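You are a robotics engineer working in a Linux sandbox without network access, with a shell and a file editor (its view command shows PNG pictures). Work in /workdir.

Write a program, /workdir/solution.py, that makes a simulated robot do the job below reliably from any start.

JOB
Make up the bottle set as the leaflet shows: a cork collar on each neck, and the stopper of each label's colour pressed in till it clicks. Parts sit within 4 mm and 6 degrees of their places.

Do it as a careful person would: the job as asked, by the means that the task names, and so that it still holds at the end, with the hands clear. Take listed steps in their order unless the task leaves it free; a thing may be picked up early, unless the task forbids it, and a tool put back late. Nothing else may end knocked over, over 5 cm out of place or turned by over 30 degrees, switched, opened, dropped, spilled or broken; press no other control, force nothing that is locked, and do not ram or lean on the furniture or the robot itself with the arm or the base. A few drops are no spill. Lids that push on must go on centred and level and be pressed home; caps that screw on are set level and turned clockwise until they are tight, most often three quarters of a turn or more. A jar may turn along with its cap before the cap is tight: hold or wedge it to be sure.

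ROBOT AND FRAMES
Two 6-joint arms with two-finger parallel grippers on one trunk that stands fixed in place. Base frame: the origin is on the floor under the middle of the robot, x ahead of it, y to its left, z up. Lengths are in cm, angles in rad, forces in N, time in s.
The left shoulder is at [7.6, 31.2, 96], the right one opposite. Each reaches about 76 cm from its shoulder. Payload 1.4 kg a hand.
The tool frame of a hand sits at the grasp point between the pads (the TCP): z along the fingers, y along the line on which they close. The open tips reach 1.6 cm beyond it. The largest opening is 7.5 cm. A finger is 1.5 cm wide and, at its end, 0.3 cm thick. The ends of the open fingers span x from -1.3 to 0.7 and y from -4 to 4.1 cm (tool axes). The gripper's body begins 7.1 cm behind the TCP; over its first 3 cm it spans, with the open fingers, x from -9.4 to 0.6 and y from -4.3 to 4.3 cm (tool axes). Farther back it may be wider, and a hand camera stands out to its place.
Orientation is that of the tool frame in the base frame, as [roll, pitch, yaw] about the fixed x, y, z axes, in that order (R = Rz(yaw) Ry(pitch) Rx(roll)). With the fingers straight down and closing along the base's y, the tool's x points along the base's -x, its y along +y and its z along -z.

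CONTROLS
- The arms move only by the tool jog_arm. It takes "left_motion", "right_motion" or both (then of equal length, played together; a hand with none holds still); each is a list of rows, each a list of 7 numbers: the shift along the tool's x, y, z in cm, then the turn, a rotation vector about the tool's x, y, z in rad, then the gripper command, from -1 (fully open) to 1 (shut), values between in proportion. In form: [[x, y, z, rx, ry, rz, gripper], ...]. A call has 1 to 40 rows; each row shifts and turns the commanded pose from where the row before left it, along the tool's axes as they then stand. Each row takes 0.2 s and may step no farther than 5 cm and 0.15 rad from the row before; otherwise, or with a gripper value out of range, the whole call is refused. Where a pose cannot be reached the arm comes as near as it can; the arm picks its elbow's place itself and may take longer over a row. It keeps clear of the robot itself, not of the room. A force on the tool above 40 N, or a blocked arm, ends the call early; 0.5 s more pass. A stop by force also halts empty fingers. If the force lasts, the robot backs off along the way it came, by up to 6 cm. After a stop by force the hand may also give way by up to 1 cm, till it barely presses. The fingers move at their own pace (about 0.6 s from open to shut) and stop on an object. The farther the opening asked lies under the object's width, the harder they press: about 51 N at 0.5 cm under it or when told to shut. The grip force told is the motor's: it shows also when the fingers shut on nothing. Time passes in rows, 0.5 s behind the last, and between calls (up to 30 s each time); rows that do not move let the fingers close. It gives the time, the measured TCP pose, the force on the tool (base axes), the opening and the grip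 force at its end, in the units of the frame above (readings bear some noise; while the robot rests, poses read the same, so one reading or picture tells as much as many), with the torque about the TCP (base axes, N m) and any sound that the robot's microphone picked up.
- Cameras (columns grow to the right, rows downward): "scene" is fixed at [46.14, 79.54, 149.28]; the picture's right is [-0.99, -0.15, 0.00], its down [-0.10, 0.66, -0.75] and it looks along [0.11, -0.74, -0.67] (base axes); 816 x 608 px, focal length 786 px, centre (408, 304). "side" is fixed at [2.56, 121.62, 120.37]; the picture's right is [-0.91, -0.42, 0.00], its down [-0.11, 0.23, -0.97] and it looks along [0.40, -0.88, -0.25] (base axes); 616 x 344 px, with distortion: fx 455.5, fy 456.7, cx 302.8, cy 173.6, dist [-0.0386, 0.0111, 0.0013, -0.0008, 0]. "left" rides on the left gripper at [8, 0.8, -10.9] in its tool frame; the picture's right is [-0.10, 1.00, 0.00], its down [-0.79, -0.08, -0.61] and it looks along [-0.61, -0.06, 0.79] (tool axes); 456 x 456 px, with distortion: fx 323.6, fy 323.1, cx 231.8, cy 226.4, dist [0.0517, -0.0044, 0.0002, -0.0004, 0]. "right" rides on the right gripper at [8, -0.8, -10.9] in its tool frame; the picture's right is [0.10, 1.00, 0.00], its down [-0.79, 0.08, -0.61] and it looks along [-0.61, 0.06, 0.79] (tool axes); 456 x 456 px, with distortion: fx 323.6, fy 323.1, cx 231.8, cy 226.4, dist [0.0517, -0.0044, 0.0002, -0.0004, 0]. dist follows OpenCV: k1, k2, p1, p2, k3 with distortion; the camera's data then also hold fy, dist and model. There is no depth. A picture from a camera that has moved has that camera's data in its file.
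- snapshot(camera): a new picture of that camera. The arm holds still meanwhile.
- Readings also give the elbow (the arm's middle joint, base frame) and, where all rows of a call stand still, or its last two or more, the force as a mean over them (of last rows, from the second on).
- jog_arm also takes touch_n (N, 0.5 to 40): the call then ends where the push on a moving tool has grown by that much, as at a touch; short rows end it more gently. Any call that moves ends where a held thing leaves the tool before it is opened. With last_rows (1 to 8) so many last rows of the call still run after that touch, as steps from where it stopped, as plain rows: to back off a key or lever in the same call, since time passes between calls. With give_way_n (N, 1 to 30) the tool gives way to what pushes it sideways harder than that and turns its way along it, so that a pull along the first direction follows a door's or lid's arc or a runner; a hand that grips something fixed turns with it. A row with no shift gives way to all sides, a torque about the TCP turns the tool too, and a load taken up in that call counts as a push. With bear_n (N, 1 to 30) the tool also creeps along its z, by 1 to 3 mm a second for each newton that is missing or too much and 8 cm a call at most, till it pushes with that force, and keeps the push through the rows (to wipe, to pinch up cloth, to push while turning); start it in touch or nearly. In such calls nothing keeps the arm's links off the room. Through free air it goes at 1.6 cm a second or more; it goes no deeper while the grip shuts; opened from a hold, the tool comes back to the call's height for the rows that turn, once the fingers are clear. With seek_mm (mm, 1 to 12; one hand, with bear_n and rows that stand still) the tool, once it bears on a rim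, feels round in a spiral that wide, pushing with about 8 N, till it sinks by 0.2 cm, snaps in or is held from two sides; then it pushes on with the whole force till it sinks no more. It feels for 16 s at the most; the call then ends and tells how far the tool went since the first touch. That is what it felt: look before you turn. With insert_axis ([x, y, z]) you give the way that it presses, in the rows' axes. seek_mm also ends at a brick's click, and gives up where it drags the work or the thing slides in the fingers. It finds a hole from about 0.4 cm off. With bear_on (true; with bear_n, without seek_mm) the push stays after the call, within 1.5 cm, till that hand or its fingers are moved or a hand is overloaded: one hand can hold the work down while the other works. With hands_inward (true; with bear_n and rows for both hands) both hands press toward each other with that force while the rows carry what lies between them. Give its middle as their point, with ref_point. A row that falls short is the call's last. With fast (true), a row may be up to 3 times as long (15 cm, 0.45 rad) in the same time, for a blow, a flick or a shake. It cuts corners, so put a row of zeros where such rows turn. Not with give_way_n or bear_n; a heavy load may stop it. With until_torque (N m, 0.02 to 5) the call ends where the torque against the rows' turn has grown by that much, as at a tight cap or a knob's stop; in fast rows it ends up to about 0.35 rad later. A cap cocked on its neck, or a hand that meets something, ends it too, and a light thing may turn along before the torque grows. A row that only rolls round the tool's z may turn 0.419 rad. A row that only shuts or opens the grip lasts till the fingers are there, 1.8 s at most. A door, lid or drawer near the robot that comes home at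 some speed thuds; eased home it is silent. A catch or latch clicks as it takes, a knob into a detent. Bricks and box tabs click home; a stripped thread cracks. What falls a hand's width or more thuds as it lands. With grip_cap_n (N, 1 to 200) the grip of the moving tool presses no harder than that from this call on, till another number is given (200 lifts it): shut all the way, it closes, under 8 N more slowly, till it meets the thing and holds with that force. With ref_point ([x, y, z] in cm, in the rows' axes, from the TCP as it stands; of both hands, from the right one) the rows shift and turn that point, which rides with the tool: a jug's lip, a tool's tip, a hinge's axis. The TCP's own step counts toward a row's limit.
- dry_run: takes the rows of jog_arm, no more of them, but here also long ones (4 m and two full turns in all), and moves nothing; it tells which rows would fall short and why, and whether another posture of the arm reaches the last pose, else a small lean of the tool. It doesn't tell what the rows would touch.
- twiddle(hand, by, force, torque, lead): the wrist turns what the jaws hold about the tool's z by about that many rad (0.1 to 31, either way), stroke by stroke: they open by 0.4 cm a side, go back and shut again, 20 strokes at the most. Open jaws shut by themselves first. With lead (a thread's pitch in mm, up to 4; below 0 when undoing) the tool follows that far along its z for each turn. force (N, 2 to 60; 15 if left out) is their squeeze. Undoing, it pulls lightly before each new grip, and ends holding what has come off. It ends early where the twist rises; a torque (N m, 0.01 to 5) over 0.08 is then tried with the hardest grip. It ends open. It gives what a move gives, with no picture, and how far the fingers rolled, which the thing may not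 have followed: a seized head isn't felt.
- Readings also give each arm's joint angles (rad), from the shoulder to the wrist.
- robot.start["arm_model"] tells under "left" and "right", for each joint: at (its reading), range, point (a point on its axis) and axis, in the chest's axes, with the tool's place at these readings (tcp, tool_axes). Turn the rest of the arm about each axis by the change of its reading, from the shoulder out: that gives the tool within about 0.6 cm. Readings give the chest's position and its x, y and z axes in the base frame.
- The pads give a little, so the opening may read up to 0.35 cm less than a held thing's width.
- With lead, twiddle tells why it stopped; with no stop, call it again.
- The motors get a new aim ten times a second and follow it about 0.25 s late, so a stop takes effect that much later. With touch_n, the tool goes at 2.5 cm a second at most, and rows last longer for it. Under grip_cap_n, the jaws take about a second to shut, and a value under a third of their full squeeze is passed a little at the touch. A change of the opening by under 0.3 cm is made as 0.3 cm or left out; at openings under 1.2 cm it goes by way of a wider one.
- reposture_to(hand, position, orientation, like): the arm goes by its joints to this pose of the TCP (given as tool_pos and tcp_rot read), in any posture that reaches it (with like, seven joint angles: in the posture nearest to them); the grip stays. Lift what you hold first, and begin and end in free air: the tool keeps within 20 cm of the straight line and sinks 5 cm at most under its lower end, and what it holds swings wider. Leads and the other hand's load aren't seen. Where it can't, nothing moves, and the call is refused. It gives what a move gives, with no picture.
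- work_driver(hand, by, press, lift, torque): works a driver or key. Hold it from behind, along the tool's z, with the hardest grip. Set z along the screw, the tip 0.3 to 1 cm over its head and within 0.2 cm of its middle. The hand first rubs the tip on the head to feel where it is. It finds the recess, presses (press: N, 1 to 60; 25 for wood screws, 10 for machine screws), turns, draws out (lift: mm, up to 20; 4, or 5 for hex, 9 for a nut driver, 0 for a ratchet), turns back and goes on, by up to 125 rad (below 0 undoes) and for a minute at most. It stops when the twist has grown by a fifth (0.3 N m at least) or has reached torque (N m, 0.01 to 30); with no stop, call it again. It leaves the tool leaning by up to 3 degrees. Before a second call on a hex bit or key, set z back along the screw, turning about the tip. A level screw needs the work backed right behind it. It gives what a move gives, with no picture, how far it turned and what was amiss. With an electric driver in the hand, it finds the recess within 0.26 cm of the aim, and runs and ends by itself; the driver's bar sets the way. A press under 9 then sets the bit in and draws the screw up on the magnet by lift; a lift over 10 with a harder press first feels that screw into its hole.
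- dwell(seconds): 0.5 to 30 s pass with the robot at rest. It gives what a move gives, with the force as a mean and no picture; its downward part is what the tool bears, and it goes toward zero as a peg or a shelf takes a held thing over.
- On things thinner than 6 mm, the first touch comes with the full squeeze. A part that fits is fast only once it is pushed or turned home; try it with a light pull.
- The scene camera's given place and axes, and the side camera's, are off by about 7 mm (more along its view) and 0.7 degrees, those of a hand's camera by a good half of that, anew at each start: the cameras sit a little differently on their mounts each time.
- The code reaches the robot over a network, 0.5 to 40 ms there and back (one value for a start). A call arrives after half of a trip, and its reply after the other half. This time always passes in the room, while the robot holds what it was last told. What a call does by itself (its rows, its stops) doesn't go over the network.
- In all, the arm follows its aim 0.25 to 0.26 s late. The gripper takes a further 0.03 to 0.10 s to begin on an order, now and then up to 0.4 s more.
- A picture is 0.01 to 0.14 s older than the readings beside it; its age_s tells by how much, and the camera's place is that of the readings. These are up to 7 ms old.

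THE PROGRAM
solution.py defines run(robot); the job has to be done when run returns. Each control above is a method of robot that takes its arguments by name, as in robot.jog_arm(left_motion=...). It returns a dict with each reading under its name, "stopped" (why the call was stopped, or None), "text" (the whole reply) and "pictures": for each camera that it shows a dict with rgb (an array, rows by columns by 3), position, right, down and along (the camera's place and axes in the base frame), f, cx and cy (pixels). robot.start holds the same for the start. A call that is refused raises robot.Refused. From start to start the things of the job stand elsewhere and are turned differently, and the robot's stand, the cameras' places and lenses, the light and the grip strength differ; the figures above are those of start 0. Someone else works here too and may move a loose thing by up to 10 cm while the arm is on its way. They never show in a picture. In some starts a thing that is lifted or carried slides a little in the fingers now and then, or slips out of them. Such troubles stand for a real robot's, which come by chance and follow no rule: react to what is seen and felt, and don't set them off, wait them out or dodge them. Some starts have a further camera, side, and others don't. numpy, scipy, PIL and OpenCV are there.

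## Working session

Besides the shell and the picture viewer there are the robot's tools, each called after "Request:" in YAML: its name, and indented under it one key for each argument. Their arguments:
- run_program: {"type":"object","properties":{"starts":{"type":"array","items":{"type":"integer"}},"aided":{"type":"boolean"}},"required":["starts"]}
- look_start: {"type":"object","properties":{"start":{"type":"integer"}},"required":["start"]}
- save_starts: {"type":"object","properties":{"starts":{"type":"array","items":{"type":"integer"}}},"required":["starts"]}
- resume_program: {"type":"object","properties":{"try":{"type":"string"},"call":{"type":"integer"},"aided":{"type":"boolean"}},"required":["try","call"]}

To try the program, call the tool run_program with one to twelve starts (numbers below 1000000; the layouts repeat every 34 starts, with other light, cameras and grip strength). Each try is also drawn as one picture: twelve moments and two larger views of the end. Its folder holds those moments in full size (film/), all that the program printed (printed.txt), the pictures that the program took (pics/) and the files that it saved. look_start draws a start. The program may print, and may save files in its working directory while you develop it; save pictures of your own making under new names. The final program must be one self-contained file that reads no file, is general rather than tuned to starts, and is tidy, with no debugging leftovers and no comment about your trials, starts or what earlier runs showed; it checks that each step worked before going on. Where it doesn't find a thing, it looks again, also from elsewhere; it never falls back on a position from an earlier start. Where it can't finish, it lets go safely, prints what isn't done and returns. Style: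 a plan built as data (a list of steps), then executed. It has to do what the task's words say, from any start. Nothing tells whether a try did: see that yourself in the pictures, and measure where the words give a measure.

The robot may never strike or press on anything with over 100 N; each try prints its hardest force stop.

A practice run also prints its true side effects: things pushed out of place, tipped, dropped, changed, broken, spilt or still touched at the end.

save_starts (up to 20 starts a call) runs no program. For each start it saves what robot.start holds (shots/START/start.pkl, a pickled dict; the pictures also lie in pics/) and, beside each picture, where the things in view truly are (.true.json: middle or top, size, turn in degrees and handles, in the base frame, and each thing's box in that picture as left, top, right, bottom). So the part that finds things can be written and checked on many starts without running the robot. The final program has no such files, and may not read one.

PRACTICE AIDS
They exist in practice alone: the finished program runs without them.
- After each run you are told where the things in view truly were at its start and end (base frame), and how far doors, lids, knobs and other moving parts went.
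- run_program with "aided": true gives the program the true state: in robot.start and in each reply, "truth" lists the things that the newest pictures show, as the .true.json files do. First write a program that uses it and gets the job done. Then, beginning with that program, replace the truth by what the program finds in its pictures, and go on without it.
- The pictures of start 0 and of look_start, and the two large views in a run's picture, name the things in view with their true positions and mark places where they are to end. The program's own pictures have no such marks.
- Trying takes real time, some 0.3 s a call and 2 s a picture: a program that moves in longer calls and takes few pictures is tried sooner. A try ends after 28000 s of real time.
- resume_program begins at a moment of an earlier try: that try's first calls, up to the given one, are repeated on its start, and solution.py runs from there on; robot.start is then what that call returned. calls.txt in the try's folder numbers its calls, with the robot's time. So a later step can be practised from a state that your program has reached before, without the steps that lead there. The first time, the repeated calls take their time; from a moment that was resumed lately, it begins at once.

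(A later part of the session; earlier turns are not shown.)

```bash
cd /workdir; cat src/9_job.py
```

```text
# ------------------------------------------------------------------ the job

@dataclass(eq=False)
class Step:
    """Puts a part into its seat, which is given as the place of its foot in the frame of its base."""
    stage: int
    words: str
    part: Thing
    base: Thing
    seat: tuple
    clicks: bool = False
    needs: list = field(default_factory=list)

    def rim(self):
        """How far the mouth of the seat lies over the seat."""
        return self.base.shape.height - self.seat[2]

    def spot(self):
        return Spot(self.base.pose() @ pose(self.seat), self.rim() + 0.8, self.base)

    def offset(self):
        """Where the part's foot is, from its seat."""
        return carry(inverse(self.base.pose()), self.part.position()) - self.seat

    def done(self):
        if self.part.parent is not self.base:
            return False
        lean = length(self.part.local()[:2, 2]) * self.part.shape.height
        return self.part.clicked if self.clicks else lean < 0.8 and self.offset()[2] < 0.35

    def due(self):
        return not self.done() and all(need.done() for need in self.needs)


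@dataclass(eq=False)
class Fetch:
    """Brings a part from the end of the arms' reach to a handy place, before bottles in the stand bar the way."""
    words: str
    part: Thing
    stage, base = 0, None

    def spot(self):
        return None

    def due(self):
        distance = min(length((self.part.position() - arm_root(side))[:2]) for side in SIDES.values())
        return self.part.sightings > 0 and not isinstance(self.part.parent, Thing) and distance > 66


def make_plan(scene):
    """The leaflet's steps: bottles from the far end of the stand on, then collars, then stoppers."""
    holes = carry(scene.stand.pose(), np.outer(HOLES, X))
    collars = sorted(scene.collars, key=lambda collar: collar.position()[1])
    ranks = np.argsort(np.argsort(holes[:, 1]))
    plan = [Fetch(f"bring the {part.name} nearer", part) for part in scene.collars + scene.stoppers]
    for index in np.argsort(-length(holes - arm_root(1))):
        bottle, collar, stopper = scene.bottles[index], collars[ranks[index]], scene.stoppers[index]
        stand_up = Step(1, f"stand the {bottle.name} in its hole", bottle, scene.stand, (HOLES[index], 0, 0.8))
        slip_on = Step(2, f"put a collar on the {bottle.name}", collar, bottle, (0, 0, 7.8), needs=[stand_up])
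        press_in = Step(3, f"press the {stopper.name} into the {bottle.name}", stopper, bottle, (0, 0, 9.3),
                        clicks=True, needs=[stand_up, slip_on])
        plan += [stand_up, slip_on, press_in]
    return sorted(plan, key=lambda step: step.stage)


class Job:
    """Carries out steps with the arms, checking each move against pictures and readings."""
    AIMS = ((0, 0), (0, 0), (-0.22, 0), (0.22, 0), (0, 0.18), (0, -0.18))  # outward and across, for each try
    SEATED_DOUBTS = {BOTTLE: (0.06, 0.06, 0.03, 0.003, 0.003, 0), COLLAR: (0.08, 0.08, 0.08, 0.01, 0.01, 0),
                     STOPPER: (0.02, 0.02, 0.04, 0.003, 0.003, 0)}
    SWEEP = ((25, 55), (55, 50), (62, 22), (55, -5), (30, 0), (27, 28))  # for the left arm; the right one mirrors it
    ROUNDS, ATTEMPTS, MOVES, SECONDS = 3, 7, 6, 2500

    def __init__(self, robot):
        self.scene = Scene(robot)
        self.arms, self.belief = self.scene.arms, self.scene.belief
        self.failed, self.barred = [], []

    # moving about

    def lookout(self, arm, heading, radius, height, pitch):
        """A high pose that faces a heading; the arm swings outward only as far as the room is known to be free."""
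        room = self.scene.width(arm.side) - abs(arm_root(arm.side)[1]) - 4
        swing = arm.side * min(arm.side * heading, np.arcsin(min(room / (radius + 14), 1)))
        place = arm_root(arm.side) * (1, 1, 0) + (radius * np.cos(swing), radius * np.sin(swing), height)
        return pose(place, tool_rotation(heading, pitch))

    @staticmethod
    def outline_of(arm):
        """Balls that stand for the open hand and what it holds."""
        held = [part_balls(arm.load.shape, arm.load.local())] if arm.load else []
        return np.vstack([hand_balls(FULL_OPENING), *held])

    def route(self, arm, goal):
        """Joint readings that lead to a high pose above the things, drawn in as far as the leaflet requires."""
        balls = self.outline_of(arm)
        tall = Obstacles(thing for thing in self.scene.obstacles() if thing.shape in (LEAFLET, TRUNK))
        end, drawn_in = arm.linkage.solve(goal), arm.linkage.solve(self.lookout(arm, 0, 25, 104, 0.3))
        if end is None:
            raise Obstruction(f"the {arm.name} arm cannot reach there")
        routes = []
        for pull in (0.0, 0.4, 1.0):
            route, gap = [], np.inf
            for share in np.linspace(0, 1, 13)[1:-1]:
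                joints = arm.joints + share * (end - arm.joints)
                joints[1:4] += pull * min(1, 3 * share, 3 - 3 * share) * (drawn_in - joints)[1:4]
                tool = arm.linkage.pose_at(joints)
                joints[1] -= max(0, CEILING - 0.5 - lowest(balls, tool)) / length(tool[:2, 3] - arm_root(arm.side)[:2])
                gap = min(gap, tall.gap(carry(arm.linkage.pose_at(joints), balls[:, :3]), balls[:, 3]))
                route.append(joints)
            routes.append((min(gap, 2.5) - 0.2 * pull, route + [end]))
        return max(routes, key=lambda option: option[0])[1]

    def travel(self, arm, goal):
        self.clear_for(arm)
        arm.sync()
        arm.parked = False
        arm.follow(self.route(arm, goal))

    def clear_for(self, worker):
        """Parks the other arms at the sides."""
        for arm in self.arms:
            if arm is not worker and not arm.parked:
                arm.sync()
                arm.follow(self.route(arm, self.lookout(arm, 0.6 * arm.side, 16, 103, 0.05)))
                arm.parked = True

    # looking

    def look_at(self, target, arm, swing=0.0, radius=None):
        """Points a hand's camera at a place on the table and takes a picture."""
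        way = target[:2] - arm_root(arm.side)[:2]
        heading = np.clip(np.arctan2(way[1], way[0]) + swing, -1.3, 1.3)
        radius = radius or np.clip(length(way) - 17, 17, 42)
        goal = self.lookout(arm, heading, radius, 104, np.interp(length(way), (20, 60), (-0.08, 0.3)))
        self.clear_for(arm)
        if arm.passes(self.route(arm, goal)):
            self.travel(arm, goal)
            self.scene.look(arm.name)

    def look_over(self):
        """Takes a picture of the whole table with the arms out of the way."""
        self.clear_for(None)
        self.scene.look("scene")

    def nearest_first(self, place):
        return sorted(self.arms, key=lambda arm: length(place[:2] - arm_root(arm.side)[:2]))

    def views_of(self, thing):
        """Targets, arms and swings for looking round a thing's last place, then all over the table if it is gone."""
        last, from_afar = thing.position()[:2], (np.zeros(2), None, 0.0)
        near, far = self.nearest_first(last)
        views = [(last, near, 0.0), from_afar, (last, far, 0.0), (last, near, 0.3), (last, near, -0.3)]
        sweep = [(np.array([x, y * arm.side]), arm, 0.0) for arm in (near, far) for x, y in self.SWEEP]
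        return (views if last.any() else [from_afar]) + ([] if thing.sightings else sweep)

    def locate(self, thing):
        """Looks from more and more places till a thing has been seen from two; tells whether its place is known."""
        taken = []
        while (thing.missed or thing.sightings < (1 if thing.shape is LEAFLET else 2)) and len(taken) < 20:
            if len(taken) == 4 and thing.missed and thing.shape.walls and not thing.parent:
                thing.lose()
            fresh = [view for view in self.views_of(thing)
                     if not any(view[1:] == old[1:] and length(view[0] - old[0]) < 6 for old in taken)]
            if not fresh:
                break
            self.scene.thorough = bool(taken)
            taken.append(fresh[0])
            self.look_at(*fresh[0]) if fresh[0][1] else self.look_over()
        self.scene.thorough = False
        return thing.sightings > 0 and not thing.missed

    def survey(self):
        """Finds all things, and the front of the stand."""
        scene = self.scene
        self.look_over()
        for arm in self.arms:
            for heading in (-0.6, 0.25):
                self.travel(arm, self.lookout(arm, heading * arm.side, 22, 106, 0.35))
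                scene.look(arm.name)
        for thing in scene.things:
            self.locate(thing)
        if not scene.stand.sightings:
            raise Setback("the stand is nowhere to be seen")
        for radius, arm in itertools.product((17, 30), self.arms):
            if scene.plate_evidence < 0.3:
                self.look_at(scene.stand.position(), arm, radius=radius)
        if scene.plate_evidence < 0.05:
            raise Setback("the front of the stand cannot be told")

    def check(self, arm, thing):
        """Takes a picture with a hand's camera; the work goes on only if all is as it was planned for."""
        for moved in self.scene.look(arm.name):
            if moved is thing or (thing and thing.rides(moved)) or length((moved.position() - arm.pose()[:3, 3])[:2]) < 25:
                raise Setback(f"the {moved.name} is not where it was")
        for needed in self.scene.things:
            if needed.missed and thing and (needed is thing or thing.rides(needed)):
                raise Setback(f"the {needed.name} is not to be seen")

    # handling

    def holder_of(self, part):
        return next((arm for arm in self.arms if arm.load is part), None)

    def next_visit(self, step, to_table=False):
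        """The first visit of the best next move of a step's part that the robot can follow."""
        part, goal = step.part, step.spot()
        choices = [(1,) if to_table else (0, 1), (2,)] if self.holder_of(part) else [(0, 1, 2)]
        for tiers, margins in itertools.product(choices, MARGINS):
            seated = goal and part.parent is step.base
            start = Spot(part.pose(), goal.rise, step.base) if seated else Spot(part.pose(), leans=margins.leans)
            for _ in range(5):
                planner = Planner(self.arms, self.scene.obstacles(), part, margins, self.barred)
                visits = planner.next_visits(None if planner.holder else start, goal, self.scene.free_places(), tiers)
                if not visits:
                    break
                arm = visits[0].arm
                self.clear_for(arm)
                refused = [visit for visit in visits if not arm.passes(self.route(arm, visit.perch) + arm.straight(
                    visit.perch, visit.lifted) + arm.straight(visit.lifted, visit.work()))]
                if not refused:
                    return visits[0]
                self.barred += refused
        raise DeadEnd(f"no hand has a way for the {part.name}")

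    def come_to(self, visit, thing):
        self.travel(visit.arm, visit.perch)
        self.check(visit.arm, thing)
        visit.arm.way_out = [visit.lifted, visit.perch]

    def grip(self, part, visit):
        arm = visit.arm

        def work(height=0.0):
            return shifted(part.pose() @ visit.spin @ inverse(visit.hold), Z * height)

        arm.opening = visit.opening
        self.come_to(visit, part)
        arm.glide(work(visit.spot.rise), work(0.5))
        self.check(arm, part)
        for _ in range(3):
            arm.glide(work(), free=False)
            error = length((carry(arm.pose(), PINCH) - carry(work(), PINCH)) * (0.55, 0.55, 1))
            if error < 0.27:
                break
        if error > 0.6:
            raise Obstruction(f"the hand did not get down to the {part.name}")
        arm.set_opening(0)
        if not arm.holds(part.shape):
            arm.set_opening(visit.opening)
            part.missed = True
            raise Setback(f"the fingers did not close on the {part.name}")
        seen = inverse(arm.pose()) @ part.pose()
        pinch = carry(seen, Z * GRIP_HEIGHT[part.shape.name]) * (1, 0, 1)
        hold = hold_for(part.shape, np.arctan2(-seen[0, 2], -seen[2, 2]), pinch=pinch)
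        part.attach(arm.linkage, hold, (0.1, 0.04, 0.06, 0.008, 0.02, 0))
        off_middle = np.sqrt(max(0, part.shape.radius ** 2 - (arm.width / 2 + 0.08) ** 2))
        self.belief.loosen(part.block, off_middle * np.c_[np.r_[0.7 * hold[:3, 0], 0, 0, 0], np.r_[0, 0, 0, 0.2 * Y]])
        arm.load, part.sightings = part, max(part.sightings, 2)

    def let_go(self, visit, base, place, doubts, clicked=False):
        arm, part = visit.arm, visit.arm.load
        part.attach(base, place, doubts)
        arm.load, part.missed, part.clicked = None, False, clicked
        arm.ease()
        arm.set_opening(visit.opening)

    def set_down(self, part, visit):
        """Leaves the part on the table, to be taken again in another way."""
        arm, place = visit.arm, visit.spot.place @ visit.spin

        def work(height):
            return shifted(place @ inverse(part.local()), Z * (height + visit.drop))

        self.come_to(visit, None)
        arm.glide(work(1.2), work(0.7))
        self.check(arm, None)
        arm.glide(work(-0.15), free=False)
        arm.press([2])
        place[:2, 3] = part.position()[:2]
        self.let_go(visit, None, place, slack(part.shape, place, 0.3, 0.1))

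    def jostle(self, base):
        """Allows for what a touch may have done to the stand and to a bottle in it."""
        self.belief.loosen(self.scene.stand.block, (0.06, 0.06, 0, 0, 0, 0.004))
        if base.shape is BOTTLE:
            self.belief.loosen(base.block, (0.04, 0.04, 0, 0.002, 0.002, 0))

    def enter(self, step, visit):
        """Brings the held part into the mouth of its seat, trying afresh where it lands on the rim."""
        arm, part, rim = visit.arm, step.part, step.rim()
        self.come_to(visit, step.base)
        for outward, across in self.AIMS:
            arm.glide(*(self.over_seat(step, visit, rim + height) for height in (1.8, 0.8)))
            self.check(arm, step.base)
            mouth = carry(step.base.pose(), step.seat + Z * rim)
            away = unit((mouth - arm_root(arm.side)) * (1, 1, 0))
            mouth += (outward + 0.03) * away + across * np.cross(Z, away)
            arm.line_up(part.local()[:3, 3], mouth, 0.12 if part.shape is BOTTLE else 0.07)
            arm.sink(part.local()[:3, 3], mouth[2] - 1.3)
            if step.offset()[2] > rim - 0.5:
                arm.lean_to(arm.command + 2.5 * arm.levers(arm.joints) / arm.STIFFNESS)
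            self.jostle(step.base)
            if step.offset()[2] < rim - 0.5:
                return
            arm.ease()
            arm.linkage.doubt()
        raise Misfit(f"the {part.name} does not find its way in")

    @staticmethod
    def over_seat(step, visit, height):
        """The tool's pose that holds the part at a height over its seat."""
        return shifted(step.spot().place, Z * height) @ visit.spin @ inverse(step.part.local())

    def seat(self, step, visit):
        """Lowers the held part into its seat, presses it home and lets go."""
        arm, part = visit.arm, step.part
        arm.glide(self.over_seat(step, visit, -0.1), pace=0.25, free=False)
        try:
            if step.clicks:
                arm.press(range(6, 48, 5), lambda: arm.heard_click)
            else:
                arm.press((4, 8, 12, 16), lambda: step.offset()[2] < 0.25)
        except Setback:
            if not arm.heard_click:
                raise
        self.jostle(step.base)
        if not (arm.heard_click if step.clicks else step.offset()[2] < 0.5):
            raise Setback(f"the {part.name} does not go home")
        self.let_go(visit, step.base, pose(step.seat), self.SEATED_DOUBTS[part.shape], arm.heard_click)

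    def recover(self, step, setback):
        """Brings the hands up after a setback, and notes where a part that has left them may be."""
        print(f"{step.words}: {setback}")
        for arm in self.arms:
            for _ in range(4):
                if arm.load and not arm.holds(arm.load.shape):
                    over_seat = step.base and arm.load is step.part and length(step.offset()[:2]) < 1.0
                    arm.load.lose()
                    if over_seat:
                        step.part.attach(step.base, pose(step.seat), (0.1, 0.1, 0.3, 0.03, 0.03, 0))
                        step.part.sightings = 1
                    arm.load, arm.opening = None, max(arm.width, 2 * arm.load.shape.radius + 0.8)
                try:
                    arm.set_opening(0 if arm.load else arm.opening)
                    arm.withdraw()
                    break
                except Setback:
                    continue

    def attempt(self, step):
        """Makes one move after another till the step is done."""
        for _ in range(self.MOVES):
            for thing in filter(None, (self.scene.stand, step.base, step.part)):
                if not self.holder_of(thing) and not self.locate(thing):
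                    raise DeadEnd(f"the {thing.name} is nowhere to be seen")
            if step.due():
                self.pay(self.next_visit(step), step)
            if not step.due():
                return

    def pay(self, visit, step):
        """Takes, seats or sets down the part; a visit that stops the arm or fails twice is not tried again."""
        arm = visit.arm
        arm.heard_click = False
        try:
            if not arm.load:
                self.grip(step.part, visit)
            elif visit.spot.base:
                self.enter(step, visit)
            else:
                self.set_down(step.part, visit)
            if visit.spot.base:
                self.seat(step, visit)
            arm.withdraw()
        except Setback as setback:
            if isinstance(setback, Obstruction) or any(visit.resembles(other) for other in self.failed):
                self.barred.append(visit)
            self.failed.append(visit)
            raise
        self.scene.look(arm.name)

    def abandon(self, arm):
        """Lowers a part as far as there is room under the hand, and lets go of it."""
        part, top, balls = arm.load, arm.pose(), self.outline_of(arm)
        obstacles = Obstacles(thing for thing in self.scene.obstacles() if thing is not part)
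        depths = np.arange(lowest(balls, top) - TABLE_HEIGHT - 0.2, 0, -0.5)
        ends = (shifted(top, -Z * depth) for depth in depths)
        arm.way_out = [top]
        arm.glide(next((end for end in ends if obstacles.sweep(balls, top, end) > 0.3), top), free=False)
        part.lose()
        arm.load = None
        arm.set_opening(FULL_OPENING)
        arm.withdraw()

    def empty_hand(self, step):
        """Sets a step's part down on the table if a hand still holds it."""
        stuck = False
        for count in range(self.ATTEMPTS):
            arm = self.holder_of(step.part)
            if not arm:
                return
            try:
                self.abandon(arm) if stuck else self.pay(self.next_visit(step, to_table=True), step)
            except Setback as setback:
                self.recover(step, setback)
                stuck = isinstance(setback, DeadEnd) or count >= self.ATTEMPTS - 3

    def pursue(self, step):
        """Works on a step till it is done or has failed too often; the hands end empty."""
        for _ in range(self.ATTEMPTS):
            if not step.due() or self.overdue():
                break
            try:
                self.attempt(step)
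            except Setback as setback:
                self.recover(step, setback)
                if isinstance(setback, DeadEnd):
                    break
                if isinstance(setback, Misfit):
                    self.empty_hand(step)
        self.empty_hand(step)

    def overdue(self):
        return max(arm.reply["t"] for arm in self.arms) > self.SECONDS

    def review(self, plan):
        """Looks at the stand; a step whose part has left its seat is due again."""
        stand = self.scene.stand
        try:
            self.look_at(stand.position(), self.nearest_first(stand.position())[0])
            for step in plan:
                if step.base and step.done() and self.locate(stand):
                    self.locate(step.part)
        except Obstruction as obstruction:
            print(f"look at the stand: {obstruction}")

    def execute(self, plan):
        for stage in sorted({step.stage for step in plan}):
            steps = [step for step in plan if step.stage == stage or (step.base and step.stage < stage)]
            for _ in range(self.ROUNDS):
                if not any(step.due() for step in steps) or self.overdue():
                    break
                self.failed, self.barred = [], []
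                for step in steps:
                    self.pursue(step)
                self.review(steps)


def run(robot):
    job, plan = Job(robot), []
    try:
        job.survey()
        plan = make_plan(job.scene)
        job.execute(plan)
        job.clear_for(None)
    except Setback as setback:
        print("stopped:", setback)
    for words in [step.words for step in plan if step.base and not step.done()] if plan else ["the whole job"]:
        print("not done:", words)
```

```bash
cd /workdir; cp -r src tmp/src_ctx7; awk 'length>120 {print FILENAME":"FNR": "length}' src/*.py | tr '\n' ' '; echo; cat tmp/sub.py; python3 -m pyflakes --version; python3 -m pycodestyle --version; python3 -m black --version
```

```text
src/2_shapes.py:121: 125 src/2_shapes.py:138: 122 src/2_shapes.py:170: 156 src/2_shapes.py:173: 138 src/4_tracking.py:70: 125 src/4_tracking.py:71: 128 src/4_tracking.py:73: 126 src/4_tracking.py:104: 128 src/4_tracking.py:109: 124 src/4_tracking.py:219: 122 src/5_finding.py:119: 123 src/5_finding.py:143: 123 src/6_arm.py:81: 121 src/6_arm.py:122: 124 src/6_arm.py:142: 126 src/6_arm.py:185: 122 src/6_arm.py:196: 122 src/6_arm.py:225: 125 src/7_planning.py:51: 123 src/7_planning.py:149: 129 src/7_planning.py:156: 127 src/7_planning.py:160: 125 src/7_planning.py:161: 123 src/7_planning.py:177: 130 src/7_planning.py:192: 124 src/8_scene.py:45: 123 src/8_scene.py:86: 126 src/8_scene.py:103: 125 src/8_scene.py:112: 123 src/8_scene.py:113: 121 src/9_job.py:194: 123 
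def sub(p,*pairs):
    p='/workdir/'+p;s=open(p).read()
    for a,b in pairs:
        assert a in s,(p,a)
        s=s.replace(a,b)
    open(p,'w').write(s)
python3.13: No module named pyflakes
python3.13: No module named pycodestyle
python3.13: No module named black
```

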